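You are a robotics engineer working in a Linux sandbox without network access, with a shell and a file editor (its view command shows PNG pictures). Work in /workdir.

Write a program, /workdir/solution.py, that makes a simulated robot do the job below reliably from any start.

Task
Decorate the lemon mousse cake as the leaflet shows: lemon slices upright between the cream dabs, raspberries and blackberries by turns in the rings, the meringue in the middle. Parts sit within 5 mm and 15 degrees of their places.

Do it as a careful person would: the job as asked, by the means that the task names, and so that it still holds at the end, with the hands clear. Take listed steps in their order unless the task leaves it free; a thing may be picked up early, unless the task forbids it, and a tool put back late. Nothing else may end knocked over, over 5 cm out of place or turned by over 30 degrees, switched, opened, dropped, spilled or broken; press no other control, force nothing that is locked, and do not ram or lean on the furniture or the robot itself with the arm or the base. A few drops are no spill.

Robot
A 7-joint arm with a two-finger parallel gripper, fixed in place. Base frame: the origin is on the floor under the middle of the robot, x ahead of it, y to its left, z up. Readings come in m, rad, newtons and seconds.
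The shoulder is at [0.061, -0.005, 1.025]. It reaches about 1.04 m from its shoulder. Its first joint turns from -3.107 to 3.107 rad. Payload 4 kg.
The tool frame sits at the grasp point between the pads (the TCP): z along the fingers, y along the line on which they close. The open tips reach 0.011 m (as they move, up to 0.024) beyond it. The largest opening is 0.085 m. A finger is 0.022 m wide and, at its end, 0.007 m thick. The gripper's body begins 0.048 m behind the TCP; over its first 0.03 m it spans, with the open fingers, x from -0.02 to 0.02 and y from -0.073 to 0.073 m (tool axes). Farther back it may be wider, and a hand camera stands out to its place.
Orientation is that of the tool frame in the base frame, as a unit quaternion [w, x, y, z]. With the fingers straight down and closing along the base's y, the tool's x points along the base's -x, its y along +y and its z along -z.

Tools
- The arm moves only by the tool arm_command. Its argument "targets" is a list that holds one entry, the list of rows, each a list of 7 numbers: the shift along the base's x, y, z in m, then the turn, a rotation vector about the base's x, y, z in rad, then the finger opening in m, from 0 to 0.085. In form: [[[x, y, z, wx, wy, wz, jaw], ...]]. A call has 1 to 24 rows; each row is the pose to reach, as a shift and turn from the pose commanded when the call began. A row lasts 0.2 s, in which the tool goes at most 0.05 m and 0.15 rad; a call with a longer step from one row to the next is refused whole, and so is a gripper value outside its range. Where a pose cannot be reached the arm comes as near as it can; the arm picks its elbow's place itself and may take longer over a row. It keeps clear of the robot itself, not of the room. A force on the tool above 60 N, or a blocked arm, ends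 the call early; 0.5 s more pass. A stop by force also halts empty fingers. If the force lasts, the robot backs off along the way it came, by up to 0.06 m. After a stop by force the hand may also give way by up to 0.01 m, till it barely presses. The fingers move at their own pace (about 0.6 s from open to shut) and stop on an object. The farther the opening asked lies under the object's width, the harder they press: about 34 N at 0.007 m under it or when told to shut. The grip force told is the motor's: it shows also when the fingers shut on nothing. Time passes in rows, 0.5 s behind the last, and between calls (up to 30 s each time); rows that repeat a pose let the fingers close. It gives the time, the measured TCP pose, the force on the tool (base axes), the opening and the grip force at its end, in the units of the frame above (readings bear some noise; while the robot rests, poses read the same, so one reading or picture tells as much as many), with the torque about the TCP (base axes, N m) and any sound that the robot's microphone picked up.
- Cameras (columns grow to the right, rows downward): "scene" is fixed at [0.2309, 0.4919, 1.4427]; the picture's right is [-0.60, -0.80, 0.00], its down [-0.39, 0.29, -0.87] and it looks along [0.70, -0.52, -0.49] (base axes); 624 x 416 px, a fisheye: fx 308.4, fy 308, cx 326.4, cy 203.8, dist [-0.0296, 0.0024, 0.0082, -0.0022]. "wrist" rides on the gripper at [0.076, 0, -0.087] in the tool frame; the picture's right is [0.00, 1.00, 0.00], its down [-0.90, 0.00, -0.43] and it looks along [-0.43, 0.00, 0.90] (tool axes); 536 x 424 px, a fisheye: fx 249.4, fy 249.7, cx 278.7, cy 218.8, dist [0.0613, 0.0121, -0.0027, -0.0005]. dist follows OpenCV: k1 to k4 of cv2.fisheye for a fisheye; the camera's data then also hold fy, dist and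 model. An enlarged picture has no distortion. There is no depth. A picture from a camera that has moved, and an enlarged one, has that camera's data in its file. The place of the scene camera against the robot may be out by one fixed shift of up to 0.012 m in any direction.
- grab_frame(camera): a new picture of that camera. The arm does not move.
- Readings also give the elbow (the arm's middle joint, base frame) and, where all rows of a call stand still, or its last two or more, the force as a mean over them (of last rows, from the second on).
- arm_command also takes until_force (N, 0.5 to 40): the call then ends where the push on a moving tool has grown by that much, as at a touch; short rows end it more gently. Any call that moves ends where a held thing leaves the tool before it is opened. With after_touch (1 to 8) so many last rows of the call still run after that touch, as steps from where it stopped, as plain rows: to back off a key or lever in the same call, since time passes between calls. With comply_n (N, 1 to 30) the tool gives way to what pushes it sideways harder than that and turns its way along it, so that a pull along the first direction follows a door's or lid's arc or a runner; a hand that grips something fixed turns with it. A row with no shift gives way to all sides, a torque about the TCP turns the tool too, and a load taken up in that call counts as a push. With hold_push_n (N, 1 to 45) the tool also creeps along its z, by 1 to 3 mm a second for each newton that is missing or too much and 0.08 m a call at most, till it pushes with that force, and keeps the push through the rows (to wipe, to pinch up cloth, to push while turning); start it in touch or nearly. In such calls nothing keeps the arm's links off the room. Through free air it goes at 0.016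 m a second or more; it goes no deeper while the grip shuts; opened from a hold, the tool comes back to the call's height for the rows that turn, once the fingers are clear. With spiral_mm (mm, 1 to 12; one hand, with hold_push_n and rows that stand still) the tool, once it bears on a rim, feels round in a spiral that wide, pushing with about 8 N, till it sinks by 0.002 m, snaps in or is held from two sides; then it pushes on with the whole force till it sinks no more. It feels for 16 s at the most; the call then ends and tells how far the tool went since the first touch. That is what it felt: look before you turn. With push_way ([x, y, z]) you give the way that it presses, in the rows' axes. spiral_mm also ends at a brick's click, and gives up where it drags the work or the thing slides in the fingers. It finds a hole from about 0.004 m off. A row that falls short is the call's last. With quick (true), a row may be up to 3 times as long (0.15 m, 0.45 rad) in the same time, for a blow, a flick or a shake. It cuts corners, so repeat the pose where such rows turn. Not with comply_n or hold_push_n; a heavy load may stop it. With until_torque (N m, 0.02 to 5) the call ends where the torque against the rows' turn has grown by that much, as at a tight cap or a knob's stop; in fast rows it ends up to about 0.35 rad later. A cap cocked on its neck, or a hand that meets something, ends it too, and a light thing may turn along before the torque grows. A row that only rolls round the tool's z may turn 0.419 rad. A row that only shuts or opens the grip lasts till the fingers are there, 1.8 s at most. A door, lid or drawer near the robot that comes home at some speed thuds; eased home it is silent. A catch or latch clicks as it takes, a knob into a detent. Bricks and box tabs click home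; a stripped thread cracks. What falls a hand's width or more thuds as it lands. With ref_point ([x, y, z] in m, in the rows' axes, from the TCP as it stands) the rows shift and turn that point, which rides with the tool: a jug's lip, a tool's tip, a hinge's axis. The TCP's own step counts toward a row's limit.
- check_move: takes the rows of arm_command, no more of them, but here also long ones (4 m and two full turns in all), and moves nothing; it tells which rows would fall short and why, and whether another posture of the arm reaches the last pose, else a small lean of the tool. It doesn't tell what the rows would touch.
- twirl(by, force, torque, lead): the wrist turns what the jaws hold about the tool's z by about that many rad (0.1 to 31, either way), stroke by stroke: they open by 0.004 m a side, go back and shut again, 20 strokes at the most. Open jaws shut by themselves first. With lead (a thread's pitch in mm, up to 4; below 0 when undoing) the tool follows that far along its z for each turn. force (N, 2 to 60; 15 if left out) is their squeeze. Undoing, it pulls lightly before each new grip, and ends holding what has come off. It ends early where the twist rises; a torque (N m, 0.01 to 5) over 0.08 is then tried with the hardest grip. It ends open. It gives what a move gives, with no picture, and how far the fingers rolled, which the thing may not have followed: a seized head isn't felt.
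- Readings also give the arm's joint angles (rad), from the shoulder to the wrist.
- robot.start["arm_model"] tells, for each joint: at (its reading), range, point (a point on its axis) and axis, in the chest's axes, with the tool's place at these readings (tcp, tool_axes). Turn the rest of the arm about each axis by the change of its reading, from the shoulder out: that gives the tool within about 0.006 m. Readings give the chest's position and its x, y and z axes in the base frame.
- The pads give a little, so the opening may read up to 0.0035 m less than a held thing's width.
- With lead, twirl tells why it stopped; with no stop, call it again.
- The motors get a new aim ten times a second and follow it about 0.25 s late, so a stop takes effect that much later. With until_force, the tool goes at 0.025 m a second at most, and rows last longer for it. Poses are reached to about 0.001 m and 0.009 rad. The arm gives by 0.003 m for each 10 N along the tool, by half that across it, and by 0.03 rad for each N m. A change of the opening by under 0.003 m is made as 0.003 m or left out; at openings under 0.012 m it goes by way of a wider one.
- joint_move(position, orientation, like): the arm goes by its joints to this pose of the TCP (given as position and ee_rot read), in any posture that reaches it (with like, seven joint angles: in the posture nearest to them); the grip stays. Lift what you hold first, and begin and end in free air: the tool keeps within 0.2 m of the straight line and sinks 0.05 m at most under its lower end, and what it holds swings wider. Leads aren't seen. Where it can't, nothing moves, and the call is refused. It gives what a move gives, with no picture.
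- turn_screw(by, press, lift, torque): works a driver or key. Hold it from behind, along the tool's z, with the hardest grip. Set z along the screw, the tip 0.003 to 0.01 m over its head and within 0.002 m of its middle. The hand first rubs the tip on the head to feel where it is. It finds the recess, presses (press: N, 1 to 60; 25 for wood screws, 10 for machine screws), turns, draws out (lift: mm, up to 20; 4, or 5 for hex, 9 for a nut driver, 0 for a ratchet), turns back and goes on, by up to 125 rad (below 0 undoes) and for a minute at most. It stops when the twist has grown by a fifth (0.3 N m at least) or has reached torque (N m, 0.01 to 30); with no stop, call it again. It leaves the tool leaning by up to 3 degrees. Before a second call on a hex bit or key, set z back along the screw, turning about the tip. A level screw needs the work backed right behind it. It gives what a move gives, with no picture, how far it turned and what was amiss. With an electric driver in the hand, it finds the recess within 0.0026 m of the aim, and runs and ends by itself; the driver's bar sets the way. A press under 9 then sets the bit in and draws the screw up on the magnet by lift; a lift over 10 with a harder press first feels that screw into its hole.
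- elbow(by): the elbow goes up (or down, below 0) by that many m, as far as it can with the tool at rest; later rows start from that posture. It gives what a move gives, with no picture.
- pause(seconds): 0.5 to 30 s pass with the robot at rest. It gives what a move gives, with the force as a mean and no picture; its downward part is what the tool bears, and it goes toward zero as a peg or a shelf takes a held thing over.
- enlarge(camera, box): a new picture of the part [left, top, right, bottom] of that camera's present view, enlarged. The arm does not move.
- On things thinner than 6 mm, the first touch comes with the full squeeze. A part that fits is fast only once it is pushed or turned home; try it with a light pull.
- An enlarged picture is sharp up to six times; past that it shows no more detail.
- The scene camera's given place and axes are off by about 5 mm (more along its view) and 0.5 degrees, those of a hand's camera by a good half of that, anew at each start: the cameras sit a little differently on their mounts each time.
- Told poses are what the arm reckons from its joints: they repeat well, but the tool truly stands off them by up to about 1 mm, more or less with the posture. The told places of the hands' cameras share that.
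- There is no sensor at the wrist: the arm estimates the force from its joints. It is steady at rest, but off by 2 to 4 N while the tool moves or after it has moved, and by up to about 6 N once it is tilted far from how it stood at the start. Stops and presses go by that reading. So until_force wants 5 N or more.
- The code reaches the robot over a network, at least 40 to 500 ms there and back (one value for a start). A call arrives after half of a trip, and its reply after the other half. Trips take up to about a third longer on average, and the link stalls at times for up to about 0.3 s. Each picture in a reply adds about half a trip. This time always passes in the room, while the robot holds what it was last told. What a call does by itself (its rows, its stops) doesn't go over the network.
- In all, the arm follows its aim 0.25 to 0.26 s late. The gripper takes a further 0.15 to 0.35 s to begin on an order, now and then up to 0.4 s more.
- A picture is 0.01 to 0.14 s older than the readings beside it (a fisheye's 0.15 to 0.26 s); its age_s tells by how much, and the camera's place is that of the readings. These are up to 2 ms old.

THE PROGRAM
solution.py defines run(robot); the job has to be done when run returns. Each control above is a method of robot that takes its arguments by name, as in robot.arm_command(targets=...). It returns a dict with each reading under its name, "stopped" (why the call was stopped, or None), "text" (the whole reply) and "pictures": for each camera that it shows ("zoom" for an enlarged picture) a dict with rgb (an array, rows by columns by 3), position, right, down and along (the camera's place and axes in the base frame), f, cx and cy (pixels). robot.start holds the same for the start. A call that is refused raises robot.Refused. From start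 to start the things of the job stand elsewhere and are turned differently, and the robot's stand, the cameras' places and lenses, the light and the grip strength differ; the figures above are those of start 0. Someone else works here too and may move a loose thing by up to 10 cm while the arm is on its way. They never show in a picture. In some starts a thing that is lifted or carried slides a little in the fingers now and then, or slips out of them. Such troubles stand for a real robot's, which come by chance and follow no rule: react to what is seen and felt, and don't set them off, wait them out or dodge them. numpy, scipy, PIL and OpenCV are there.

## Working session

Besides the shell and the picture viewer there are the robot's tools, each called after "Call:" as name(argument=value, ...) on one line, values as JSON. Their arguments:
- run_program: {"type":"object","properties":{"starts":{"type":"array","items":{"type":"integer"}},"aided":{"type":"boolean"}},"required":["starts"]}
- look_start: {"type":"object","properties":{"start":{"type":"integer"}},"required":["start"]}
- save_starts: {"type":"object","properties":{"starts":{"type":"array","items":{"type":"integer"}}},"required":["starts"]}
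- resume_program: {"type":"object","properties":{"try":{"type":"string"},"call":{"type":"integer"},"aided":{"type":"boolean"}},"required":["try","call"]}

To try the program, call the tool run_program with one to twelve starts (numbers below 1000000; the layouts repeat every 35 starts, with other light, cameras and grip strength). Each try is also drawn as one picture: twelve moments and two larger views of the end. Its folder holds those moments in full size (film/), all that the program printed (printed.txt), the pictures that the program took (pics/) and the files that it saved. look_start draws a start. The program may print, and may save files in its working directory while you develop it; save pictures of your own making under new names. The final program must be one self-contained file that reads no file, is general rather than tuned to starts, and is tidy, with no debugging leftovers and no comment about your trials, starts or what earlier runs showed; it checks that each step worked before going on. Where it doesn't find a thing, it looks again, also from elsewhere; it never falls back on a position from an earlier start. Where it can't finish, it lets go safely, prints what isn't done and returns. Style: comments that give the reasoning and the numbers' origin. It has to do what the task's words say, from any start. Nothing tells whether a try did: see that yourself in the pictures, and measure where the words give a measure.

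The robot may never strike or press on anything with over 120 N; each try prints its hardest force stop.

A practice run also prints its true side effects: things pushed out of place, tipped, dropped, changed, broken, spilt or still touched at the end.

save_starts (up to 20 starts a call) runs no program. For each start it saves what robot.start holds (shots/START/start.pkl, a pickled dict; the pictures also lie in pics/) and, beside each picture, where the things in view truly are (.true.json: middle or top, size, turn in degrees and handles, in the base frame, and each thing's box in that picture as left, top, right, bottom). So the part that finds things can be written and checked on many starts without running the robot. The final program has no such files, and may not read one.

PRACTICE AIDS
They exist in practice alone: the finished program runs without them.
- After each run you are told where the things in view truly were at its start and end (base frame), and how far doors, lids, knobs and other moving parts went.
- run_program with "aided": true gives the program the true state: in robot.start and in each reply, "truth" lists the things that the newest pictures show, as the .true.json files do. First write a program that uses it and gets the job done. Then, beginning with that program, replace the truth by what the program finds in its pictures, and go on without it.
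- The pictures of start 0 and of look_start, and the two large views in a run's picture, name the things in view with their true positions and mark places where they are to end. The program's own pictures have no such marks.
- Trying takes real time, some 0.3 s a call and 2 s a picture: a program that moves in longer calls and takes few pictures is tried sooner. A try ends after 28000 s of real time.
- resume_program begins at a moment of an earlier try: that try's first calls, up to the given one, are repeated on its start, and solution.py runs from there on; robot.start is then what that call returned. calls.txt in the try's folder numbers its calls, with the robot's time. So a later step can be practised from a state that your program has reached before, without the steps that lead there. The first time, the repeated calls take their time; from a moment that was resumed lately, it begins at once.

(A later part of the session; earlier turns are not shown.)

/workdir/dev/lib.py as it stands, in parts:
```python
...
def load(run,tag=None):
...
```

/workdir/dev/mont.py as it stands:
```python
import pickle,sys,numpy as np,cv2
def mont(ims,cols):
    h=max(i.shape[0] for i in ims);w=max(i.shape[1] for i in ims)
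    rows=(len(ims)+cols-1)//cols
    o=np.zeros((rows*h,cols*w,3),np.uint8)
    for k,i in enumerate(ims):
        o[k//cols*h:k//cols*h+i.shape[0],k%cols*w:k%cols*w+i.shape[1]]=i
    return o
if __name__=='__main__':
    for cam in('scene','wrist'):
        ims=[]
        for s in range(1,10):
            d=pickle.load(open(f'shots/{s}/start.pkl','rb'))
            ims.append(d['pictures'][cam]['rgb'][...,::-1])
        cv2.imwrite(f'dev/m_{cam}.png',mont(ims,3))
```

```bash
cd /workdir/dev; cat src/90_job.py
```

```text
# ------------------------------------------------------------------ the job

class Job:
    """Looks, takes one part a step nearer to its place, looks again; and so on till all is done."""

    def __init__(self, robot):
        self.arm = Arm(robot)
        self.camera = Camera(robot, self.arm)
        # A fit to a picture that shows something unforeseen may fail in numpy or OpenCV, too.
        self.mishaps = (Trouble, robot.Refused, ValueError, IndexError, ArithmeticError, cv2.error)
        self.world = self.planner = None
        self.overview = None  # the last picture of the whole table
        self.held = None      # the part in the fingers, in the tool frame
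        self.missing = None   # the kind of a part that has just gone astray
        self.leads = []       # guesses at where such a part may lie
        self.failed = []      # the guesses at which nothing was found
        self.balked = []      # the parts that were found but not picked up, once for each attempt
        self.latest = self.arm.shoulder  # where a part was last taken, set aside or lost
        self.touched = False  # whether a part has been handled since the last final look

    def travel(self, goal, opening=None):
        if opening is not None and not self.held:
            self.arm.opening = opening
        self.arm.follow(self.planner.route(goal, self.held))
        if self.arm.untangle():
            self.arm.follow(self.planner.route(goal, self.held))

    def look_from(self, target, eyes, **options):
        self.travel(self.planner.viewpoint(target, eyes, **options))

    def inward(self, point):
        return level(heading(self.arm.shoulder - point))

    # Looking

    def find_cake(self):
        """Looks round from above, beginning ahead and to the left, where the scene camera is."""
        self.arm.untangle()
        height = self.arm.shoulder[2] + 0.08
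        for way in (0.6, 0.2, 1.0, -0.2, 1.4):
            goal = Pose(0.5 * level(way) + height * UP, tool_axes(way, 0.3))
            self.arm.follow(self.arm.path(goal, height), OPEN)
            cake = find_cake(self.camera.frame())
            if cake is not None:
                return cake
        raise Trouble("the cake is nowhere to be seen")

    def get_bearings(self):
        """Finds the cake, measures the camera's mount on it, and looks what stands round it."""
        self.world = World(self.find_cake(), self.arm.shoulder)
        self.planner = Planner(self.arm, self.camera, self.world)
        middle, views = self.world.cake.p, []
        for swing in (1.4, -1.4):
            aside = 0.03 * level(heading(-self.inward(middle)) + swing)
            self.look_from(middle, [(0, middle + aside + 0.24 * UP)], swings=[swing], back=0.4)
            _Rec.tag = 'cake'  #DBG
            views.append(self.camera.zoom(middle, 0.13))
        _Rec.tag = 'tips'  #DBG
        fingers = self.camera.zoom(self.arm.pose(np.array([0.005, 0, 0.005])), 0.06)
        cake = calibrate(self.camera, views, fingers)
        # The ring nearest to the robot gets a raspberry, as the front one does on the leaflet.
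        sixths = round((heading(self.inward(cake.p)) - heading(cake.R[:, 0])) / (np.pi / 3) - 0.5)
        self.world.cake = Pose(cake.p, turn(sixths * np.pi / 3 * UP) @ cake.R)
        say('cake', cake.p, 'mount', (self.camera.mount.p - self.camera.told_mount.p) * 1e3, 'white', self.camera.white)  #DBG
        self.look_from(cake.p, [(0, cake.p + 0.36 * UP)], back=0.45)
        _Rec.tag = 'leaflet'  #DBG
        self.world.read_table(self.camera.frame())

    def survey(self, aside=0.0):
        """Maps the table from above the cake, or from that far to one side of it."""
        world = self.world
        inward = self.inward(world.cake.p)
        over = world.cake.p + aside * np.cross(UP, inward)
        self.look_from(over, [(10 * by, over + by * inward + (0.32 if aside else 0.40) * UP)
                              for by in (0.06, 0.12, 0.18)], back=0.08)
        _Rec.tag = 'survey'  #DBG
        view = self.camera.frame()
        if not world.track_cake(view):
            raise Trouble("the cake is not to be made out")
        world.read_table(view)
        say('survey', world.cake.p, [sum(p.kind is k for p in world.loose) for k in (MERINGUE, SLICE, RASPBERRY, BLACKBERRY)], 'strays', len(world.strays), 'placed', len(world.placed), 'board', bool(world.board), 'rack', bool(world.rack), 'leaflet', bool(world.leaflet))  #DBG
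        if not aside:
            if self.missing and self.overview:
                self.leads += world.changes(self.overview, view, self.missing)
                say('leads', [(np.round(p.middle, 3), err(p)) for p in self.leads])  #DBG
            self.overview = view

    def from_above(self, middle):
        """Two close views of a point, 0.11 m apart."""
        inward = self.inward(middle)
        self.look_from(middle, [(3 * by, middle + by * inward + 0.26 * UP)
                                for by in (0.02, 0.06, 0.10, 0.14)])
        _Rec.tag = 'A ' + _Rec.kind  #DBG
        first = self.camera.zoom(middle, 0.075)
        self.look_from(middle, [(-0.2 * way @ inward, first.eye.p + 0.11 * way)
                                for way in level(around(12))])
        _Rec.tag = 'B ' + _Rec.kind  #DBG
        return [first, self.camera.zoom(middle, 0.075)]

    def from_the_sides(self, middle, radius, ways):
        """Two views at 32 degrees to the plumb line, from two of the (cost, level way) pairs."""
        views = []
        for _ in range(2):
            eyes = [(cost, middle + 0.135 * way + 0.215 * UP) for cost, way in ways]
            self.look_from(middle, eyes, swings=np.arange(-2.4, 2.5, 0.3), back=0.35)
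            _Rec.tag = 'side ' + _Rec.kind  #DBG
            views.append(self.camera.zoom(middle, radius))
            taken = level(heading(views[0].eye.p - middle))
            # A third of a turn on is best: no face is edge-on to both, and depths come out well.
            ways = [(cost + abs(way @ taken + 0.5), way) for cost, way in ways if way @ taken < 0.6]
        return views

    def examine(self, guess):
        """Measures a part and what lies next to it from close by, and returns it."""
        world, kind, middle = self.world, guess.kind, guess.middle
        _Rec.kind = kind.name  #DBG
        ways = level(around(12) + heading(guess.pose.R[:, 0]))
        if kind is SLICE:
            # From 30 degrees to either side of a face's normal, both views show it well.
            views = self.from_the_sides(middle, 0.065, [
                (4 * abs(abs(way @ guess.pose.R[:, 1]) - 0.87), way) for way in ways])
        elif kind is MERINGUE and guess not in world.loose:
            # Only on the board does it show well from above.
            views = self.from_the_sides(middle, 0.065, [(0, way) for way in ways])
        else:
            views = self.from_above(middle)
        # Measuring the cake in the same views cancels much of their errors.
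        if world.on_cake(guess) and not any(map(world.track_cake, views)):
            raise Trouble("the cake has been moved")
        world.forget(guess, ROUGH)
        if kind is SLICE:
            near = [part for part in world.decoration
                    if part.kind is SLICE and gap(part.middle, middle) < 0.08]
            found = world.slices(views, middle, 0.045, [guess] + near)
        else:
            found = []
            for other in [guess] + world.loose:
                if other.kind is not SLICE and gap(other.middle, middle) < 0.055:
                    with suppress(Trouble):
                        found.append(world.locate(other, views))
        found = [part for part in found if not world.is_placed(part)]
        world.note(found)
        _, part = cheapest((gap(part.middle, middle), part) for part in found if part.kind is kind)
        if part is None:
            raise Trouble(f"the {kind.name} is not where it seemed")
        return part

    def inspect(self):
        """Looks the whole cake over. What does not clearly sit at its place counts as a stray."""
        world = self.world
        _Rec.kind = 'cake'  #DBG
        views = self.from_the_sides(world.cake.p, 0.11, [
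            (0, way) for way in level(around(6) + heading(world.cake.R[:, 0]))])
        if not all(world.track_cake(view) for view in views):
            raise Trouble("the cake has been moved")
        goals = world.decoration
        found = world.slices(views, world.cake.p, CAKE_RADIUS,
                             [goal for goal in goals if goal.kind is SLICE])
        for goal in goals:
            if goal.kind is not SLICE:
                with suppress(Trouble):
                    found.append(world.locate(goal, views))
        for place, goal in zip(world.placed[:], goals):
            if not any(sits(part, goal) for part in found):
                say('DOUBT', place.kind.name, PLACES.index(place), err(goal))  #DBG
                world.placed.remove(place)
                world.strays.append(goal)
        world.note([part for part in found if part.kind is SLICE])

    def likeliest(self, kind):
        """The most promising guess at a part of this kind, and its cost, which failures raise."""
        world = self.world
        # If all else fails: from above, a slice next to the cake does not stand out from it.
        beside = [Part(SLICE, Pose(world.cake.p + 0.125 * level(way) - CAKE_HEIGHT * UP,
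                                   turn((way + QUARTER) * UP))) for way in around(12)]
        # What lies astray on the cake comes first, as it may be in the way.
        ranks = ((-2, filter(world.on_cake, world.strays + world.loose)), (0, world.strays),
                 (0.3, world.loose), (1.5, self.leads + self.failed + self.balked), (4, beside))
        return cheapest((rank + times(part, self.failed) + 0.3 * times(part, self.balked)
                         + 0.2 * gap(part.middle, self.latest), part)
                        for rank, parts in ranks for part in parts if part.kind is kind)

    def choose(self, kind):
        """The part to go for next. If none is promising, it first looks from the sides."""
        best = self.likeliest(kind)
        for aside in (0.2, -0.2):
            if best[0] > 2:
                with suppress(Trouble):
                    self.survey(aside)
                best = cheapest([best, self.likeliest(kind)])
        if best[1] is None:
            raise Trouble(f"no {kind.name} is to be seen")
        say('choose', best[0], best[1].middle)  #DBG
        return best[1]

    # Handling

    def close_on(self, grip):
        """Closes the fingers just so far that the part is felt.

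        The fingers stop up to 1 mm off the opening asked, and a berry bursts if they are asked
        to go 1 mm further than it lets them. So each try begins clear of the part.
        """
        for press in grip.presses:
            if abs(self.arm.opening - grip.near) > 0.001:
                self.arm.jaws(grip.near)
            self.arm.jaws(grip.width - press)
            felt = [self.arm.squeeze, *self.arm.squeezes(3)]
            say('close', grip.width - press, self.arm.width, felt)  #DBG
            if np.mean(felt) > 0.5:
                return
        raise Trouble("the fingers found nothing")

    def look_again(self, part):
        """The part as it shows from just over it: someone may have moved it."""
        kind = part.kind
        if kind is SLICE and gap(part.middle, self.world.cake.p) < PLATE_RADIUS + 0.05:
            return part  # its patch of yellow runs into the cake's
        _Rec.tag = 'hover ' + kind.name  #DBG
        view = self.camera.zoom(part.middle, 0.05)
        if kind is SLICE and face_likeness(view, fit_face([view], part)[0]) > LIKE_A_FACE:
            return part  # glare may bleach the yellow of one that lies, but its lines still show
        planes = self.world.outline([view], part, 0.004)
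        off = np.abs(plane_offsets(planes, part)[1])
        say('hover', len(planes), np.median(off) * 1e3 if len(off) else None, err(part))  #DBG
        if len(planes) < 6 or np.median(off) > 0.002:
            raise Trouble(f"the {kind.name} has been moved")
        # This near, a round part's edges halve the error. A slice's face has told it better.
        if part.upright and kind is not SLICE and not self.world.on_cake(part):
            for reach in (0.003, 0.0015):
                planes = edge_planes(view, part, reach)
                part, _ = fit_planes(planes, part, [0.002, 0.002, 0], [0] * 3)
        say('refit', err(part))  #DBG
        return part

    def pick(self, part, hand, grip):
        """Takes the part with this pose of the hand and lifts it."""
        arm = self.arm
        self.travel(backed_off(hand, HOVER), grip.wide)
        seen = self.look_again(part)
        hand = hand.shifted(seen.pose.p - part.pose.p)
        arm.lower(hand)
        self.world.forget(part)
        self.latest = part.middle
        # Closing brings the part into the middle between the pads.
        pose = arm.pose.inverse() * seen.pose
        self.held = Part(part.kind, pose.shifted([0, -pose(grip.waist * UP)[1], 0]), grip)
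        self.close_on(grip)
        say('closed', err(self.held.moved(arm.pose)))  #DBG
        arm.move(backed_off(hand, HOVER), step=0.015)
        self.check_hold()
        say('lifted', err(self.held.moved(arm.pose)))  #DBG

    def push(self, part, start, end):
        """Pushes a part out of a nook where the fingers cannot get round it."""
        self.travel(start.shifted(HOVER * UP), 0.0)
        self.arm.lower(start)
        self.world.forget(part)
        self.latest = end.p
        self.arm.lower(end)
        self.arm.move(end.shifted(HOVER * UP), step=0.015)

    def check_hold(self):
        if not self.arm.feels_something():
            raise Trouble(f"the {self.held.kind.name} is no longer in the fingers")

    def let_go(self, hand, part):
        """Lowers the held part till it touches, or at most to this pose, and lets it go.

        It may have slid down in the fingers. The arm's push grows by 3 N for each mm, its
        reading wanders by 1 N, and the cake dents from 7 N: so 1 mm steps, and a stop at 2.5 N.
        """
        arm, pushes = self.arm, []
        for height in np.arange(9, -1, -1) * 0.001:
            arm.move(backed_off(hand, height), step=0.015)
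            pushes.append(arm.push)
            if arm.push - np.median(pushes) > 2.5:
                break
        say('pushes', np.round(pushes, 1), err(self.held.moved(arm.pose)))  #DBG
        grip, self.held = self.held.grip, None
        self.world.strays.append(part)
        arm.jaws(grip.free)
        arm.move(backed_off(hand, HOVER), step=0.015)

    def put(self, place):
        """Brings the held part to its place, with a fresh look at the cake twice on the way."""
        world, arm = self.world, self.arm
        _, hand = self.planner.onto_cake(self.held, place, world.blocks())
        if hand is None:
            return self.put_aside()
        self.planner.detours = 0
        goal = world.cake.inverse() * hand
        say('put', PLACES.index(place), 'heading', np.degrees(wrap(heading(hand.R[:, 0]) - heading(hand.p))))  #DBG
        self.travel(backed_off(hand, HOVER))
        for height in (0.012, 0):
            before = world.cake
            _Rec.tag = 'over%d ' % (height * 1e3) + place.kind.name  #DBG
            if not world.track_cake(self.camera.frame()) or gap(world.cake.p, before.p) > 0.005:
                raise Trouble("the cake has been moved")
            self.check_hold()
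            say('over', (world.cake.p - before.p) * 1e3, err(self.held.moved(arm.pose)))  #DBG
            hand = world.cake * goal
            if height:
                arm.lower(backed_off(hand, height))
        part = place.moved(world.cake)
        self.let_go(hand, part)
        with suppress(Trouble):
            self.examine(part)
        if place not in world.placed:
            self.missing = part.kind
            self.failed.append(part)
            raise Trouble(f"the {part.kind.name} is not seen to sit right")

    def put_aside(self):
        """Sets the held part down on bare table."""
        planner, blocks = self.planner, self.world.blocks()
        _, hand = planner.onto_table(self.held, planner.sites(self.arm.pose.p, blocks), blocks)
        if hand is None:
            raise Trouble("there is no room on the table")
        planner.detours += 1
        part = self.held.moved(hand)
        self.latest = part.middle
        say('aside', part.pose.p, 'tilt', np.degrees(part.tilt))  #DBG
        self.travel(backed_off(hand, HOVER))
        self.check_hold()
        self.arm.lower(backed_off(hand, 0.012))
        drop = part.points[:, 2].min() - self.world.table
        self.let_go(hand, Part(part.kind, part.pose.shifted(-drop * UP)))

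    def get_clear(self):
        """Finds out whether a part is still held, and lifts the hand clear."""
        arm = self.arm
        if self.held and not arm.feels_something():
            self.camera.frame(); say('LOST', [(t['centre'], t['tilt']) for t in _Rec.truth or () if self.held.kind.name in t['name'] and 'rack' not in t['name']], self.arm.pose.p)  #DBG
            lost, self.held = self.held, None
            self.missing, self.latest = lost.kind, arm.pose.p
            arm.jaws(lost.grip.free)
        if self.planner.room(arm.pose, self.world.blocks()) < 0.02:
            with suppress(Trouble):
                arm.move(backed_off(arm.aim, HOVER), step=0.015)
        arm.untangle()

    # The order of things

    def open_places(self, kind):
        return [place for place in PLACES if place.kind is kind and place not in self.world.placed]

    def place_for(self, kind, near=None):
        """The open place nearest to a point, or else the farthest out, while there is most room."""
        def distance(place):
            middle = self.world.cake(place.middle)
            return -gap(middle, self.arm.shoulder) if near is None else gap(middle, near)

        return min(self.open_places(kind), key=distance)

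    def step(self, kind):
        """One attempt to bring a part of this kind nearer to a place."""
        world = self.world
        self.survey()
        if self.held:
            return self.put(self.place_for(self.held.kind))
        if self.missing is SLICE:  # from above it does not show on the glaze
            self.inspect()
        self.missing = None
        guess = self.choose(kind)
        self.failed.append(guess)
        part = self.examine(guess)
        if world.is_placed(part) or not self.open_places(kind):
            return
        self.failed.pop()
        place = self.place_for(kind, part.middle if world.on_cake(part) else None)
        world.forget(part)  # it is not in its own way
        grasp, stroke = self.planner.grasp(part, place), None
        # Pushing is the last resort: with its neighbours gone, the part may yet be taken.
        if not world.on_cake(part) and times(part, self.balked) > bool(grasp):
            stroke = self.planner.push(part)
        (world.strays if world.on_cake(part) else world.loose).append(part)
        self.balked.append(part)
        self.touched = True
        if stroke:
            return self.push(part, *stroke)
        if not grasp:
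            raise Trouble(f"the {kind.name} cannot be got at")
        hand, grip, direct = grasp
        self.pick(part, hand, grip)
        self.balked.pop()
        self.put(place) if direct else self.put_aside()

    def persist(self, action, done, tries):
        """Repeats an action till it is done, or till it has come to nothing so often in a row."""
        troubles = 0
        for _ in range(4 * tries):
            if done() or troubles >= tries:
                break
            try:
                if self.planner:
                    self.planner.troubles = troubles
                    self.get_clear()
                say('---', troubles)  #DBG
                action()
                troubles = 0
            except self.mishaps as mishap:
                say('TROUBLE', mishap if isinstance(mishap, Trouble) else _tb.format_exc(), 'at', self.arm.pose.p, _Rec.tag)  #DBG
                print(f"Looking again: {mishap}")
                troubles += 1

    def attempt(self, action, tries):
        """Tells whether the action has run through in one of so many tries."""
        results = []
        self.persist(lambda: results.append(action()), lambda: results, tries)
        return bool(results)

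    def fill_places(self):
        """Goes through the leaflet's steps in their order."""
        for kind in (MERINGUE, SLICE, RASPBERRY, BLACKBERRY):
            self.persist(lambda: self.step(kind), lambda: not self.open_places(kind), 10)
            self.attempt(self.empty_hand, 3)

    def run(self):
        if not self.attempt(self.get_bearings, 4):
            return print("Not done: the cake was not found, and nothing has been touched.")
        self.fill_places()
        for _ in range(3):  # placing one part may have disturbed another
            if self.touched and self.attempt(self.final_look, 3):
                self.fill_places()
        self.attempt(self.survey, 3)  # this leaves the hand high above the table
        for place in PLACES:
            if place not in self.world.placed:
                print(f"Not done: a {place.kind.name} is missing from its place.")
        report(self)  #DBG

    def empty_hand(self):
        if self.held:
            self.put_aside()

    def final_look(self):
        self.survey()
        self.inspect()
        self.touched = False


def run(robot):
    Job(robot).run()
```

```bash
cd /workdir/dev; cat src/00_doc.py src/10_base.py src/20_arm.py; cat lib.py; cat t_v.py; cat judge.py; ls ../; ls ../runs 2>/dev/null | tail -3
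```

```text
"""Decorates the lemon mousse cake as its leaflet shows.

The leaflet's steps, in their order: the meringue in the middle ring, six lemon slices upright
between the cream dabs, three raspberries in every other ring, three blackberries in the rest.

All is measured with the hand camera, whose mount is first calibrated on the cake and the
fingertips. For each part the robot maps the table, measures the part in two close views, chooses
a grip that is clear of things both where the part lies and where it is to go, sets it down by
touch and looks whether it sits right. A part that lies on its side is first stood up on the table.
Whatever goes wrong, such as a slip or a thing that has been moved, leads to a fresh look.

Lengths are in m and angles in rad, in the base frame unless another is named.
"""

from contextlib import suppress
from dataclasses import dataclass
from functools import cached_property, lru_cache
from itertools import product

import cv2
import numpy as np
from numpy.lib.stride_tricks import sliding_window_view
from scipy import ndimage
from scipy.spatial.transform import Rotation

UP = np.array([0.0, 0.0, 1.0])


class Trouble(Exception):
    """A step did not go as planned; the job looks again and tries anew."""


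def cheapest(options):
    """Of (cost, thing) pairs the cheapest."""
    return min(options, key=lambda option: option[0], default=(np.inf, None))


def unit(v):
    return v / np.linalg.norm(v, axis=-1, keepdims=True)


def wrap(angle):
    return (angle + np.pi) % (2 * np.pi) - np.pi


def level(angle):
    """The level unit vector(s) with this heading."""
    return np.stack([np.cos(angle), np.sin(angle), np.zeros_like(angle, float)], -1)


def heading(v):
    return np.arctan2(v[..., 1], v[..., 0])


def gap(a, b):
    """The distance of two points as seen from above."""
    return np.linalg.norm((a - b)[..., :2], axis=-1)


def angle_between(a, b):
    return np.arccos(np.clip(a @ b, -1, 1))


def turn(rotvec):
    return Rotation.from_rotvec(rotvec).as_matrix()


def rotvec(matrix):
    return Rotation.from_matrix(matrix).as_rotvec()


def around(count):
    return np.arange(count) * 2 * np.pi / count


def tool_axes(psi, pitch=0.0):
    """Fingers down, camera towards heading psi; pitch swings the tips towards the camera."""
    ahead = level(psi)
    x = np.cos(pitch) * ahead + np.sin(pitch) * UP
    z = np.sin(pitch) * ahead - np.cos(pitch) * UP
    return np.column_stack([x, np.cross(z, x), z])


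@dataclass
class Pose:
    p: np.ndarray
    R: np.ndarray

    def __call__(self, points):
        return points @ self.R.T + self.p

    def __mul__(self, other):
        return Pose(self(other.p), self.R @ other.R)

    def inverse(self):
        return Pose(-self.R.T @ self.p, self.R.T)

    def shifted(self, by):
        return Pose(self.p + by, self.R)

    def nudged(self, step):
        """Shifted by step[:3] and turned about its own origin by step[3:]."""
        return Pose(self.p + step[:3], turn(step[3:]) @ self.R)


# ------------------------------------------------------------------ hand and arm

OPEN = 0.085


def tip_depth(opening):
    """How far the tips reach beyond the TCP: 11 mm open, 24 mm shut, on a 57.5 mm link's arc."""
    return np.sqrt(0.0575 ** 2 - (opening / 2 - 0.0057) ** 2) - 0.033


def box_points(low, high, spacing):
    """Points all over the faces of a box."""
    ticks = [np.linspace(a, b, 2 + int(abs(b - a) / spacing)) for a, b in zip(low, high)]
    grid = np.stack(np.meshgrid(*ticks), -1).reshape(-1, 3)
    return grid[(np.isclose(grid, low) | np.isclose(grid, high)).any(1)]


def finger_boxes(opening):
    """The fingers as boxes (low corner, high corner, point spacing) in the tool frame.

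    They follow the robot's description and the hand camera's picture.
    """
    tip, half = tip_depth(opening), opening / 2
    sizes = [(0.011, half + 0.0075, tip - 0.038, tip, 0.005),  # the pad and what backs it
             (0.011, half + 0.014, tip - 0.038, tip - 0.005, 0.007),
             (0.015, half + 0.031, tip - 0.066, tip - 0.033, 0.011)]
    # The outer link, some 14 mm thick, runs from the finger to a crank that turns as it shuts.
    crank = 0.575 - np.arcsin((half - 0.0057) / 0.0575)
    for y, z in np.linspace([half + 0.0257, tip - 0.051],
                            [0.0306 + 0.0317 * np.cos(crank), 0.0317 * np.sin(crank) - 0.0835], 5):
        sizes.append((0.021, y + 0.008, z - 0.016, z + 0.008, 0.014))
    boxes = [((-x, half, low), (x, outer, high), spacing) for x, outer, low, high, spacing in sizes]
    return boxes + [(np.multiply(low, [1, -1, 1]), np.multiply(high, [1, -1, 1]), spacing)
                    for low, high, spacing in boxes]


# The rest of the hand is given about 5 mm more than it has.
BULK = [((-0.023, -0.045, -0.100), (0.023, 0.045, -0.045), 0.015),   # knuckles
        ((-0.033, -0.040, -0.100), (0.033, 0.040, -0.070), 0.020),   # palm
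        ((-0.047, -0.047, -0.330), (0.047, 0.047, -0.090), 0.030),   # body, wrist
        ((-0.058, -0.021, -0.129), (-0.033, 0.021, -0.081), 0.020),  # plug
        ((0.058, -0.022, -0.122), (0.103, 0.022, -0.076), 0.015),    # camera
        ((0.035, -0.049, -0.179), (0.082, 0.049, -0.136), 0.020)]    # its mount


@lru_cache
def hand_points(*openings):
    """Points all over the hand, with the fingers at each of these openings."""
    return np.vstack([box_points(*box) for box in sum(map(finger_boxes, openings), BULK)])


class Arm:
    """Moves the tool and knows where the arm reaches."""

    def __init__(self, robot):
        self.robot = robot
        self.read(robot.start)
        self.aim, self.opening = self.pose, min(self.width, OPEN)
        model = robot.start["arm_model"]
        joints = np.array(model["point"])
        self.shoulder = joints[1] + robot.start["chest position"]
        self.upper_arm = np.linalg.norm(joints[3] - joints[1])
        self.forearm = np.linalg.norm(joints[5] - joints[3])
        self.hand = np.linalg.norm(model["tcp"] - joints[5])
        # 8 mm short of the stretched arm leaves the elbow bent by 0.3 rad.
        self.reach = self.upper_arm + self.forearm - 0.008

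    def read(self, reply):
        w, x, y, z = reply["ee_rot"]
        self.pose = Pose(np.array(reply["position"], float),
                         Rotation.from_quat([x, y, z, w]).as_matrix())
        self.width, self.squeeze = reply["grip_width"], reply["grip_force"]
        self.push = reply.get("mean force", reply["contact_force"])[2]
        self.angles = reply["joint angles"]

    def wrist(self, pose):
        """The wrist's place as seen from the shoulder."""
        return pose.p - self.hand * pose.R[:, 2] - self.shoulder

    def joints(self, pose):
        """Elbow bend and the three wrist angles, with the elbow straight above the arm's line."""
        a, b, wrist = self.upper_arm, self.forearm, self.wrist(pose)
        elbow = np.arccos(np.clip((wrist @ wrist - a * a - b * b) / (2 * a * b), -1, 1))
        slope = (np.arctan2(np.hypot(*wrist[:2]), wrist[2]) + elbow
                 - np.arctan2(b * np.sin(elbow), a + b * np.cos(elbow)))
        out = level(heading(wrist))
        forearm = np.sin(slope) * out + np.cos(slope) * UP
        x, y, z = pose.R.T
        hinge = unit(np.cross(forearm, z) + 1e-9)
        return (elbow, angle_between(hinge, np.cross(UP, out)), angle_between(forearm, z),
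                np.arctan2(x @ hinge, -y @ hinge))

    def strain(self, pose):
        """0 for an easy posture, growing towards the joints' ends, infinite if out of reach.

        The bounds keep 0.15 to 0.35 rad from the ends in arm_model and from the straight wrist.
        """
        if np.linalg.norm(self.wrist(pose)) > self.reach:
            return np.inf
        elbow, twist, bend, roll = self.joints(pose)
        if elbow > 2.35 or twist > 1.6 or not 0.35 < bend < 1.88 or abs(roll) > 2.7:
            return np.inf
        return (max(0, 0.6 - elbow) + max(0, 0.7 - bend) + max(0, bend - 1.65)
                + max(0, abs(roll) - 2.0) + 0.05 * abs(roll))

    def lean_and_heading(self, pose, roll):
        """Splits a tool's turn into a lean and a heading, unwound as the last joint is."""
        across = np.cross(-UP, pose.R[:, 2])
        lean = across * angle_between(-UP, pose.R[:, 2]) / max(np.linalg.norm(across), 1e-9)
        near = heading(self.wrist(pose)) + roll
        return np.r_[lean, near + wrap(heading(turn(-lean) @ pose.R[:, 0]) - near)]

    def path(self, goal, height=None, step=0.04):
        """Poses one row apart up to goal: straight, or by way of that height of the TCP."""
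        start = self.lean_and_heading(self.aim, self.angles[6])
        end = self.lean_and_heading(goal, self.joints(goal)[3])
        corners = [np.r_[self.aim.p, start], np.r_[goal.p, end]]
        if height is not None:
            corners[1:1] = [np.r_[c[:2], max(c[2], height), c[3:]] for c in corners]
        poses = []
        for a, b in zip(corners, corners[1:]):
            rows = max(np.linalg.norm((b - a)[:3]) / step, np.linalg.norm((b - a)[3:]) / 0.12)
            for c in np.linspace(a, b, int(np.ceil(rows)) + 1)[1:]:
                poses.append(self.drawn_in(Pose(c[:3], turn(c[3:6]) @ tool_axes(c[6]))))
        return poses[:-1] + [goal]

    def drawn_in(self, pose):
        """The pose, drawn level towards the shoulder as far as the arm's length demands."""
        wrist = self.wrist(pose)
        excess = np.hypot(*wrist[:2]) - np.sqrt(max(self.reach ** 2 - wrist[2] ** 2, 0))
        return pose.shifted(-max(excess, 0) * level(heading(wrist)))

    def command(self, poses, **options):
        """One call. Its rows count from the pose last commanded, which self.aim keeps track of."""
        rows = [[*(pose.p - self.aim.p), *rotvec(pose.R @ self.aim.R.T), self.opening]
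                for pose in poses]
        try:
            reply = self.robot.arm_command(targets=[np.array(rows).tolist()], **options)
        except self.robot.Refused as refusal:
            raise Trouble(f"a move was refused: {refusal}")
        self.read(reply)
        miss = np.r_[self.pose.p - poses[-1].p, rotvec(self.pose.R @ poses[-1].R.T)]
        if reply["stopped"] or np.linalg.norm(miss[:3]) > 0.005 or np.linalg.norm(miss[3:]) > 0.05:
            self.aim = self.pose
            raise Trouble(f"a move ended early: {reply['stopped'] or 'out of reach'}")
        # The arm stops some 0.3 mm off at random; only what persists is worth correcting.
        self.aim = poses[-1].nudged(0.25 * miss)

    def follow(self, poses, opening=None):
        """Runs through the poses and lets the arm settle for two rows at the last."""
        if opening is not None:
            self.opening = opening
        for first in range(0, len(poses), 22):
            batch = poses[first:first + 22]
            self.command(batch + batch[-1:] * 2)

    def move(self, goal, step=0.04, opening=None):
        self.follow(self.path(goal, step=step), opening)

    def lower(self, goal):
        """A short move among things, which ends at a touch. 8 N is twice the force's error."""
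        self.command(self.path(goal, step=0.015) + [goal] * 2, until_force=8)

    def untangle(self):
        """Near the base the shoulder may turn round backwards, and its joint soon meets its end.

        Then the arm rises and changes to the posture that the reach above is reckoned for.
        Tells whether it has moved.
        """
        way = heading(self.wrist(self.pose))
        if self.angles[1] > 0 or abs(wrap(self.angles[0] - way)) < 1.5:
            return False
        height = max(self.shoulder[2] + 0.05, self.aim.p[2])
        with suppress(Trouble):  # at a joint's end it still rises, if not quite straight
            self.move(Pose(np.r_[self.aim.p[:2], height], self.aim.R))
        goal = Pose(0.53 * level(way) + height * UP, tool_axes(way))
        elbow, _, bend, roll = self.joints(goal)
        x, y, z, w = Rotation.from_matrix(goal.R).as_quat().tolist()
        if self.pose.p[2] > self.shoulder[2] - 0.05:  # joint_move may sink by 0.05 m
            with suppress(self.robot.Refused):
                self.read(self.robot.joint_move(
                    position=goal.p.tolist(), orientation=[w, x, y, z],
                    like=[float(angle) for angle in (way, 0.4, 0, elbow, 0, bend, roll)]))
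                self.aim = self.pose
        say('UNTANGLE', np.array(self.angles))  #DBG
        return True

    def jaws(self, opening):
        self.opening = opening
        self.command([self.aim])

    def squeezes(self, count):
        """Fresh readings of the grip force: up to 0.2 N if empty, else good to about 0.35 N."""
        for _ in range(count):
            self.read(self.robot.pause(seconds=0.5))
            yield self.squeeze

    def feels_something(self):
        return self.squeeze > 0.35 or any(squeeze > 0.35 for squeeze in self.squeezes(8))


import glob, pickle, os, sys
import numpy as np, cv2
_src=''.join(open(f).read() for f in sorted(glob.glob('/workdir/dev/src/*.py')))
_h=open('/workdir/dev/harness.py').read(); open('/workdir/dev/_core.py','w').write(_src+_h[:_h.index('_main = run')])
sys.path.insert(0,'/workdir/dev')
from _core import *
import _core
from mont import mont
np.set_printoptions(precision=4,suppress=True,linewidth=170)
class Fake:
    Refused=Exception
def load(run,tag=None):
    L=pickle.load(open(f'/workdir/runs/{run}/log.pkl','rb'))
    r=Fake(); r.start=L[0]['reply']; arm=Arm(r); cam=Camera(r,arm); V=[]
    files=iter(sorted((f for f in glob.glob(f'/workdir/runs/{run}/pics/*.png') if not os.path.basename(f).startswith('000')),key=lambda f:int(os.path.basename(f).split('_')[0])))
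    for e in L[1:]:
        rep=e['reply']
        if 'grip_width' in rep: arm.read(rep)
        for k,p in (rep.get('pictures') or {}).items():
            f=next(files,None)
            if f is None or tag and not e['tag'].startswith(tag): continue
            p=dict(p); p['rgb']=cv2.imread(f)[...,::-1]
            v=cam.view(p); v.tag=e['tag']; v.truth=rep.get('truth'); v.n=e['n']; v.run=run; v.file=f; v.armpose=arm.pose; V.append(v)
    return cam,V
def bgr(v): return np.ascontiguousarray(v.rgb[...,::-1]).astype(np.uint8)
def show(ims,cols,f=1.0,out='/workdir/dev/a.png'):
    m=mont(ims,cols); cv2.imwrite(out,cv2.resize(m,None,fx=f,fy=f,interpolation=cv2.INTER_AREA))
def dots(im,px,c=(0,0,255),r=1):
    for p in np.reshape(px,(-1,2)):
        if np.all(np.abs(p)<5000): cv2.circle(im,tuple(np.int32(np.round(p*16))),r*16,c,-1,cv2.LINE_AA,4)
    return im
def thing(v,name): return [t for t in v.truth if name in t['name']]
def old(run,kind='fisheye'):
    L=pickle.load(open(f'/workdir/runs/{run}/log.pkl','rb'))
    r=Fake(); r.start=pickle.load(open('/workdir/shots/0/start.pkl','rb')); arm=Arm(r); cam=Camera(r,arm); V=[]
    for e in L:
        if (e['pic'].get('model')=='fisheye')==(kind=='fisheye'):
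            v=View(e['pic'],cam,e['w']); v.truth=e['truth']; v.run=run; V.append(v)
    return cam,V
def ready(run):
    cam,V=load(run); C=[v for v in V if v.tag=='cake']; T=[v for v in V if v.tag=='tips'][1]
    cake=calibrate(cam,find_cake(V[0]),C[1:3],T)
    for v in V:
        for k in('log','yellow','warm','purple','free'): v.__dict__.pop(k,None)
    return cam,V,cake
def jet(x,a,b): return cv2.applyColorMap(np.uint8(np.clip((x-a)*255/(b-a),0,255)),cv2.COLORMAP_JET)

def job_views(run,tags=None):
    """views of a job run, with the camera calibrated as the job did"""
    L=pickle.load(open(f'/workdir/runs/{run}/log.pkl','rb'))
    r=Fake(); r.start=L[0]['reply']; arm=Arm(r); cam=Camera(r,arm); V=[]
    files=iter(sorted((f for f in glob.glob(f'/workdir/runs/{run}/pics/*.png') if not os.path.basename(f).startswith('000')),key=lambda f:int(os.path.basename(f).split('_')[0])))
    for e in L[1:]:
        rep=e['reply']
        if 'grip_width' in rep: arm.read(rep)
        for k,p in (rep.get('pictures') or {}).items():
            f=next(files,None); keep=f and (not tags or e['tag'].startswith(tuple(tags)+('cake','tips')))
            p=dict(p); p['rgb']=cv2.imread(f)[...,::-1] if keep else np.zeros((2,2,3))
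            v=cam.view(p)
            if keep: v.tag=e['tag']; v.truth=rep.get('truth'); v.n=e['n']; v.run=run; v.file=f; v.armpose=arm.pose; v.dbg=e.get('dbg'); V.append(v)
    C=[v for v in V if v.tag=='cake'][-2:]; T=[v for v in V if v.tag=='tips'][-1]
    cake=calibrate(cam,C,T)
    return cam,[v for v in V if v.tag not in('cake','tips')],cake
def crop(v,p,r,size=260,im=None):
    im=bgr(v) if im is None else im; u=v.project(p); k=size/2/(r*v.scale(p))
    return cv2.warpAffine(im,np.array([[k,0,size/2-k*u[0]],[0,k,size/2-k*u[1]]]),(size,size),flags=cv2.INTER_AREA)

def replay(run,n,tags=('leaflet','survey','A ','B ','hover','inspect')):
    """camera, world, planner and views of a job run as they were at call n"""
    cam,V,cake=job_views(run,tags); w=World(cake,cam.arm.shoulder); P=Planner(cam.arm,cam,w)
    S=[v for v in V if v.tag in('leaflet','survey') and v.n<=n]
    for v in S[:2]+S[-1:]:
        w.track_cake(v); w.read_table(v)
    return cam,w,P,V

def early(run):
    L=pickle.load(open(f'/workdir/runs/{run}/log.pkl','rb'))
    r=Fake(); r.start=L[0]['reply']; arm=Arm(r); cam=Camera(r,arm); V=[]
    files=iter(sorted((f for f in glob.glob(f'/workdir/runs/{run}/pics/*.png') if not os.path.basename(f).startswith('000')),key=lambda f:int(os.path.basename(f).split('_')[0])))
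    for e in L[1:]:
        rep=e['reply']
        if 'grip_width' in rep: arm.read(rep)
        for k,p in (rep.get('pictures') or {}).items():
            f=next(files,None); p=dict(p); p['rgb']=cv2.imread(f)[...,::-1]
            v=cam.view(p); v.tag=e['tag']; v.truth=rep.get('truth'); v.n=e['n']; V.append(v)
            if v.tag=='tips': return cam,V
import glob,os,cv2,sys,json,numpy as np
from mont import mont
run,a,b=sys.argv[1],int(sys.argv[2]),int(sys.argv[3]); pat=sys.argv[4] if len(sys.argv)>4 else ''
fs=sorted((int(os.path.basename(f).split('_')[0]),f) for f in glob.glob(f'/workdir/runs/{run}/pics/*{pat}.png'))
ims=[]
for n,f in fs:
    if a<=n<=b:
        im=cv2.imread(f); k=210/im.shape[0]; im=cv2.resize(im,None,fx=k,fy=k,interpolation=cv2.INTER_AREA)
        im=cv2.copyMakeBorder(im,0,0,0,max(0,266-im.shape[1]),0)[:, :266]; cv2.putText(im,str(n),(2,16),0,.6,(255,255,0),2); ims.append(im)
print(len(ims)); cv2.imwrite('a.png',mont(ims,6))
"""judge.py: reads 'truly, at the end' lines (compact or full) from stdin"""
import sys,re,numpy as np
from score import judge
N={'C':'lemon mousse cake','S':'lemon slice','R':'raspberry','B':'blackberry','M':'meringue'}
for line in sys.stdin:
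    if not line.strip(): continue
    name,rest=line.split(':',1); T=[]
    for item in rest.split(';'):
        k,*v=item.split(); v=list(map(float,v))
        T.append(dict(name=N[k],centre=np.array(v[:3])/1000,yaw=v[3] if len(v)>3 else 0))
    print(name,judge(T))
dev
pics
runs
shots
solution.py
start0
032_start1034
032_start1045
032_start1056
```

```bash
cd /workdir/dev; ls ../runs/032_start1045 | head; ls ../runs/032_start1045/pics | sort -n | awk -F_ '$1>=330 && $1<=410' | tr '\n' ' '; cat ../runs/032_start1045/printed.txt; awk '$1+0>=335 && $1+0<=405' ../runs/032_start1045/calls.txt | cut -c1-170 | head -90; cat ../runs/032_start1045/pics/000_wrist.json | head -40
```

```text
calls.txt
film
film.png
pics
printed.txt
solution.py
331_zoom.json 331_zoom.png 334_wrist.json 334_wrist.png 336_zoom.json 336_zoom.png 338_zoom.json 338_zoom.png 340_zoom.json 340_zoom.png 365_wrist.json 365_wrist.png 368_zoom.json 368_zoom.png 370_zoom.json 370_zoom.png 373_zoom.json 373_zoom.png 398_wrist.json 398_wrist.png 400_zoom.json 400_zoom.png 403_zoom.json 403_zoom.png 405_wrist.json 405_wrist.png 407_zoom.json 407_zoom.png 409_zoom.json 409_zoom.png Looking again: the raspberry is not where it seemed
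Looking again: the raspberry is not where it seemed
Looking again: the raspberry is not where it seemed
Looking again: the raspberry is not where it seemed
Looking again: the raspberry is not where it seemed
Looking again: the raspberry is not where it seemed
Looking again: the raspberry is not where it seemed
Looking again: the raspberry is not where it seemed
Looking again: the raspberry is not where it seemed
Looking again: the raspberry is not where it seemed
Looking again: the raspberry is not where it seemed
Looking again: the raspberry is not where it seemed
Looking again: the raspberry is not where it seemed
Looking again: the raspberry is not where it seemed
Looking again: the raspberry is not where it seemed
Looking again: the raspberry is not where it seemed
Looking again: the raspberry is not where it seemed
Looking again: the raspberry is not where it seemed
Looking again: the raspberry is not where it seemed
Looking again: the raspberry is not where it seemed
Looking again: the raspberry is not where it seemed
Not done: a raspberry is missing from its place.
335 512.4 s pause
336 513.9 s arm_command
337 519.5 s arm_command
338 521.6 s arm_command
339 522.7 s arm_command
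340 523.9 s arm_command
341 525.1 s arm_command
342 526.2 s arm_command
343 527.4 s arm_command
344 528.6 s arm_command
345 529.7 s arm_command
346 530.9 s arm_command
347 532.1 s arm_command
348 533.2 s arm_command
349 534.4 s arm_command
350 536.0 s arm_command
351 537.6 s arm_command
352 542.0 s arm_command
353 542.0 s grab_frame
354 545.5 s arm_command
355 545.6 s enlarge
356 548.3 s arm_command
357 548.4 s enlarge
358 551.7 s arm_command
359 551.7 s grab_frame
360 555.4 s arm_command
361 555.4 s enlarge
362 557.3 s arm_command
363 557.4 s enlarge
364 564.9 s arm_command
365 566.7 s arm_command
366 566.8 s enlarge
367 569.4 s arm_command
368 570.6 s arm_command
369 571.9 s arm_command
370 572.9 s pause
371 574.0 s pause
372 575.1 s pause
373 576.3 s arm_command
374 577.6 s arm_command
375 578.7 s pause
376 579.8 s pause
377 580.8 s pause
378 582.4 s arm_command
379 588.1 s arm_command
380 591.5 s arm_command
381 593.6 s arm_command
382 594.8 s arm_command
383 596.0 s arm_command
384 597.1 s arm_command
385 598.3 s arm_command
386 599.5 s arm_command
387 600.6 s arm_command
388 601.8 s arm_command
389 603.0 s arm_command
390 604.2 s arm_command
391 605.3 s arm_command
392 606.5 s arm_command
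393 608.1 s arm_command
394 611.7 s arm_command
395 611.8 s grab_frame
396 615.2 s arm_command
397 615.2 s enlarge
398 616.9 s arm_command
399 617.0 s enlarge
400 620.8 s arm_command
401 620.9 s enlarge
402 623.5 s arm_command
403 624.5 s arm_command
404 625.7 s arm_command
405 626.8 s pause
{"position": [0.1976, 0.3709, 1.163], "right": [-0.0009, 1.0, -0.0014], "down": [0.903, 0.0014, 0.4295], "along": [0.4295, -0.0009, -0.903], "f": 249.4, "cx": 278.7, "cy": 218.8, "fy": 249.7, "dist": [0.0613, 0.0121, -0.0027, -0.0005], "model": "fisheye", "age_s": 0.157}
```

```bash
cd /workdir/dev; cat build.sh; cat final.sh; cat harness.py; ./build.sh; grep -n "aided\|truth" ../solution.py | head
```

```text
#!/bin/bash
# build.sh extra... : concatenates the sources, the extra files and the harness into solution.py
cd /workdir/dev; cat src/*.py "$@" harness.py > ../solution.py; python -c "import ast;ast.parse(open('/workdir/solution.py').read())"
#!/bin/bash
# final.sh : the sources without their debug lines
cd /workdir/dev; cat src/*.py | grep -v '#DBG$' | python -c "
import sys,re
s=sys.stdin.read().rstrip('\n')+'\n'; s=re.sub(r'\n{4,}','\n\n\n',s); open('/workdir/solution.py','w').write(s)
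import ast; ast.parse(s)"

# ---- development harness (never part of the final file)
import pickle as _pk, time as _time, traceback as _tb
_LOG = []; _OUT = []
def say(*a):
    _OUT.append('[%s %.0f] ' % (_Rec.n, _Rec.clock) + ' '.join(str(np.round(x, 4)) if isinstance(x, (np.ndarray, float)) else str(x) for x in a))
def err(part):
    """estimate minus truth of the part's centre, mm, and the true tilt"""
    T = [t for t in (_Rec.truth or []) if part.kind.name in t['name'] and 'rack' not in t['name']]
    if not T: return '-'
    H = {'meringue': .032, 'lemon slice': .025, 'raspberry': .021, 'blackberry': .025}[part.kind.name]
    c = part.pose(H / 2 * UP); t = min(T, key=lambda t: np.linalg.norm(t['centre'] - c))
    return 'err %s t%s' % (np.round((c - t['centre']) * 1e3, 1), t['tilt'])
def report(job):
    for p in PLACES: say('final', p.kind.name, p in job.world.placed, err(p.moved(job.world.cake)))
class _Rec:
    n = 0; clock = 0; tag = ''; kind = ''; truth = {}
    def __init__(s, r):
        s._r = r; s.start = r.start; s.Refused = r.Refused
        _LOG.append(dict(call='start', n=0, reply={k: v for k, v in r.start.items()}))
    def __getattr__(s, name):
        f = getattr(s._r, name)
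        def g(**kw):
            r = f(**kw); _Rec.n += 1; _Rec.clock = r.get('clock', _Rec.clock)
            if r.get('truth') is not None: _Rec.truth = r['truth']
            rr = dict(r)
            if rr.get('pictures'):
                rr['pictures'] = {k: {a: b for a, b in v.items() if a != 'rgb'} for k, v in r['pictures'].items()}
            _LOG.append(dict(call=name, n=_Rec.n, kw=kw, reply=rr, tag=_Rec.tag))
            return r
        return g
_main = run
def run(robot):
    try: _main(_Rec(robot))
    except Exception: say(_tb.format_exc()); print(_tb.format_exc()[-600:])
    finally:
        _pk.dump(_LOG, open('log.pkl', 'wb')); open('out.txt', 'w').write('\n'.join(_OUT) + '\n')
2058:            self.camera.frame(); say('LOST', [(t['centre'], t['tilt']) for t in _Rec.truth or () if self.held.kind.name in t['name'] and 'rack' not in t['name']], self.arm.pose.p)  #DBG
2175:    """estimate minus truth of the part's centre, mm, and the true tilt"""
2176:    T = [t for t in (_Rec.truth or []) if part.kind.name in t['name'] and 'rack' not in t['name']]
2184:    n = 0; clock = 0; tag = ''; kind = ''; truth = {}
2192:            if r.get('truth') is not None: _Rec.truth = r['truth']
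```

Call:
run_program(starts=[1045], aided=true)

```text
start 1045: the program ran to its end; ended at 963 s after 648 calls; force stops 0; side effects: none; picture: runs/033_start1045/film.png
truly, at the start (base frame, m): lemon mousse cake middle [0.563, 0.328, 0.784], turned -51.0 degrees; lemon slice middle [0.435, 0.45, 0.76], turned -140.0 degrees; lemon slice middle [0.415, 0.473, 0.76], turned -140.0 degrees; lemon slice middle [0.395, 0.497, 0.76], turned -140.0 degrees; lemon slice middle [0.376, 0.521, 0.76], turned -140.0 degrees; lemon slice middle [0.356, 0.545, 0.76], turned -140.0 degrees; lemon slice middle [0.336, 0.569, 0.76], turned -140.0 degrees; raspberry middle [0.784, 0.196, 0.75], turned 131.0 degrees; blackberry middle [0.741, 0.246, 0.753], turned 150.0 degrees; raspberry middle [0.626, 0.144, 0.751], turned -133.0 degrees; blackberry middle [0.857, 0.124, 0.753], turned 20.0 degrees; blackberry middle [0.681, 0.085, 0.753], turned 94.0 degrees; toasted meringue middle [0.804, 0.104, 0.764], turned 135.0 degrees; fruit slice rack middle [0.385, 0.509, 0.748], turned -50.0 degrees
truly, at the end (base frame, m): lemon mousse cake middle [0.563, 0.328, 0.784], turned -51.0 degrees; lemon slice middle [0.629, 0.338, 0.83], turned -172.0 degrees; lemon slice middle [0.587, 0.39, 0.83], turned -111.0 degrees; lemon slice middle [0.605, 0.275, 0.83], turned 129.0 degrees; lemon slice middle [0.52, 0.38, 0.83], turned -51.0 degrees; lemon slice middle [0.539, 0.265, 0.83], turned -111.0 degrees; lemon slice middle [0.497, 0.317, 0.83], turned -172.0 degrees; raspberry middle [0.552, 0.403, 0.829], turned 149.0 degrees; blackberry middle [0.574, 0.252, 0.831], turned 130.0 degrees; raspberry middle [0.634, 0.3, 0.829], turned -78.0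 degrees; blackberry middle [0.492, 0.354, 0.831], turned 87.0 degrees; raspberry middle [0.504, 0.28, 0.829], turned 5.0 degrees; blackberry middle [0.623, 0.376, 0.831], turned 72.0 degrees; toasted meringue middle [0.563, 0.328, 0.834], turned 159.0 degrees
Looking again: the meringue is not seen to sit right
Looking again: the meringue is not where it seemed
Looking again: the meringue is not where it seemed
Looking again: the meringue is not where it seemed
Looking again: the meringue is not where it seemed
```

```bash
cd /workdir/dev; grep -n "aside\|TROUBLE\|grasp\|locate meringue\|upright z\|raw tilt meringue\|choose" ../runs/033_start1045/out.txt | cut -c1-200 | head -90
```

```text
5:[13 24] choose 0.4489 [0.8015 0.1046 0.7586]
6:[17 29]    upright z 9.8559 0.6653
7:[17 29]    raw tilt meringue 0 err [-0.6 -0.6  2. ] t0
8:[17 29] locate meringue [0.804  0.1034 0.7482] tilt 0 misfit 0.7085 101 err [ 0.  -0.6  0.2] t0
9:[17 29] grasp True grip 0 cost 0.2911 anew 0.0547 held [-1.6633 -0.     30.0516] lean 12.0
19:[46 69] TROUBLE the meringue is not seen to sit right at [0.6091 0.2456 0.9673] side meringue
23:[48 72] choose 1.5016 [0.7978 0.1086 0.7586]
24:[52 79]    upright z 4.0 inf
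26:[52 79] TROUBLE the meringue is not where it seemed at [0.6576 0.1572 0.8573] side meringue
29:[54 84] choose 1.5608 [0.5453 0.263  0.8302]
30:[58 92] TROUBLE the meringue is not where it seemed at [0.5745 0.2264 0.9748] side meringue
35:[64 101] choose 2.5016 [0.7978 0.1086 0.7586]
36:[68 108]    upright z 10.9117 1.2094
38:[68 108] TROUBLE the meringue is not where it seemed at [ 0.7156 -0.0037  0.8669] side meringue
43:[74 119] choose 2.5608 [0.5453 0.263  0.8302]
44:[78 127] TROUBLE the meringue is not where it seemed at [0.5749 0.2266 0.9742] side meringue
49:[84 135] choose 2.5658 [0.5631 0.3274 0.8326]
50:[88 143]    upright z 1.398 0.8755
51:[88 143]    raw tilt meringue 0 err [-0.  -0.8  1.6] t0
52:[88 143] locate meringue [0.563  0.3267 0.8182] tilt 0 misfit 0.9264 64 err [-0.  -1.3  0.2] t0
56:[90 148] choose 0.402 [0.4335 0.4538 0.7554]
61:[94 156] grasp True grip 0 cost 0.0289 anew 0.0194 held [ 0.      0.     38.4109] lean 0.0
75:[124 200] choose 0.3074 [0.4122 0.4781 0.7554]
80:[128 208] grasp True grip 0 cost 0.0395 anew 0.0278 held [ 0.      0.     38.4109] lean 0.0
96:[158 249] choose 0.3075 [0.3914 0.5018 0.7554]
101:[162 258] grasp True grip 0 cost 0.0833 anew 0.0684 held [ 0.      0.     38.4109] lean 0.0
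117:[192 301] choose 0.3076 [0.3721 0.5267 0.7554]
122:[196 310] grasp True grip 0 cost 0.0945 anew 0.0775 held [ 0.      0.     38.4109] lean 0.0
136:[226 354] choose 0.3078 [0.3507 0.5505 0.7554]
141:[230 362] grasp True grip 0 cost 0.054 anew 0.0344 held [ 0.      0.     38.4109] lean 0.0
155:[260 408] choose 0.3082 [0.3314 0.5774 0.7554]
158:[264 415] grasp True grip 0 cost 0.0458 anew 0.0241 held [ 0.      0.     38.4109] lean 0.0
175:[294 458] choose 0.4024 [0.6244 0.1458 0.7535]
178:[298 463] grasp True grip 0 cost 0.1946 anew 0.1943 held [ 0.      0.     29.3536] lean 0.0
193:[334 510] choose 0.3327 [0.7804 0.1956 0.7535]
196:[338 515] grasp False grip 0 cost 4.8378 anew 0.1857 held [-7.8252  0.     19.6903] lean 10.0311
202:[347 529] aside [ 0.7012 -0.0384  0.7515] tilt 90.0
206:[364 558] choose 0.0 [ 0.7012 -0.0478  0.75  ]
209:[368 565] grasp False grip 0 cost 2.2409 anew 0.1857 held [-5.353   0.     27.2988] lean 47.547
215:[377 581] aside [0.7013 0.0036 0.7427] tilt 11.4592
219:[396 611] choose 0.0 [0.7023 0.0052 0.7504]
222:[400 616] grasp True grip 0 cost 0.1862 anew 0.1857 held [ 0.      0.     29.3536] lean 0.0
237:[436 664] choose 0.3124 [0.7628 0.0064 0.7535]
240:[440 670] grasp False grip 0 cost 1.3375 anew 0.2273 held [-5.353  -0.     27.2988] lean 44.3299
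246:[450 689] aside [0.7011 0.004  0.7427] tilt 11.4592
250:[468 719] choose 0.0 [0.702  0.0056 0.7504]
253:[472 724] grasp True grip 0 cost 0.2277 anew 0.2272 held [ 0.      0.     29.3536] lean 0.0
269:[508 772] choose 0.3176 [0.6793 0.0883 0.7553]
272:[512 778] grasp True grip 0 cost 0.1876 anew 0.1684 held [ 0.      0.     30.3536] lean 0.0
286:[543 817] choose 0.3342 [0.738  0.2462 0.7553]
289:[547 822] grasp True grip 0 cost 0.2369 anew 0.1141 held [-0.9408  0.     30.3043] lean 6.0
303:[578 861] choose 0.3326 [0.8523 0.1267 0.7553]
306:[582 866] grasp True grip 0 cost 0.5788 anew 0.1239 held [-2.7812  0.     29.9131] lean 18.0
312:[591 881] aside [ 0.7433 -0.0383  0.7409] tilt 0.0
316:[607 905] choose 0.0 [ 0.7433 -0.0383  0.7506]
319:[611 911] grasp True grip 0 cost 0.1264 anew 0.1238 held [ 0.      0.     30.3536] lean 0.0
346:[646 958]    upright z 1.2328 0.8457
347:[646 958]    raw tilt meringue 0 err [ 0.2 -0.7  1.4] t0
348:[646 958] locate meringue [0.5631 0.3271 0.8182] tilt 0 misfit 1.0022 64 err [ 0.1 -0.9  0.2] t0
```

```bash
cd /workdir/dev; python - <<'E'
import json,glob,os
for n in (334,336,338,340,365,368,370,373,398,400,403,405):
    f=glob.glob(f'/workdir/runs/032_start1045/pics/{n}_*.json')[0]; print(n,json.load(open(f))['position'])
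E
./py t_v.py 032_start1045 320 410
```

```text
334 [0.5106, 0.2938, 1.217]
336 [0.7595, 0.1905, 1.0126]
338 [0.6635, 0.1353, 1.0128]
340 [0.8253, 0.2296, 0.9099]
365 [0.5112, 0.2945, 1.2169]
368 [0.68, -0.045, 1.0087]
370 [0.6262, 0.0507, 1.0084]
373 [0.7022, -0.098, 0.9171]
398 [0.5111, 0.2941, 1.2176]
400 [0.5984, -0.0385, 1.0098]
403 [0.5027, -0.0944, 1.0104]
405 [0.5113, 0.2948, 1.2165]
16
```

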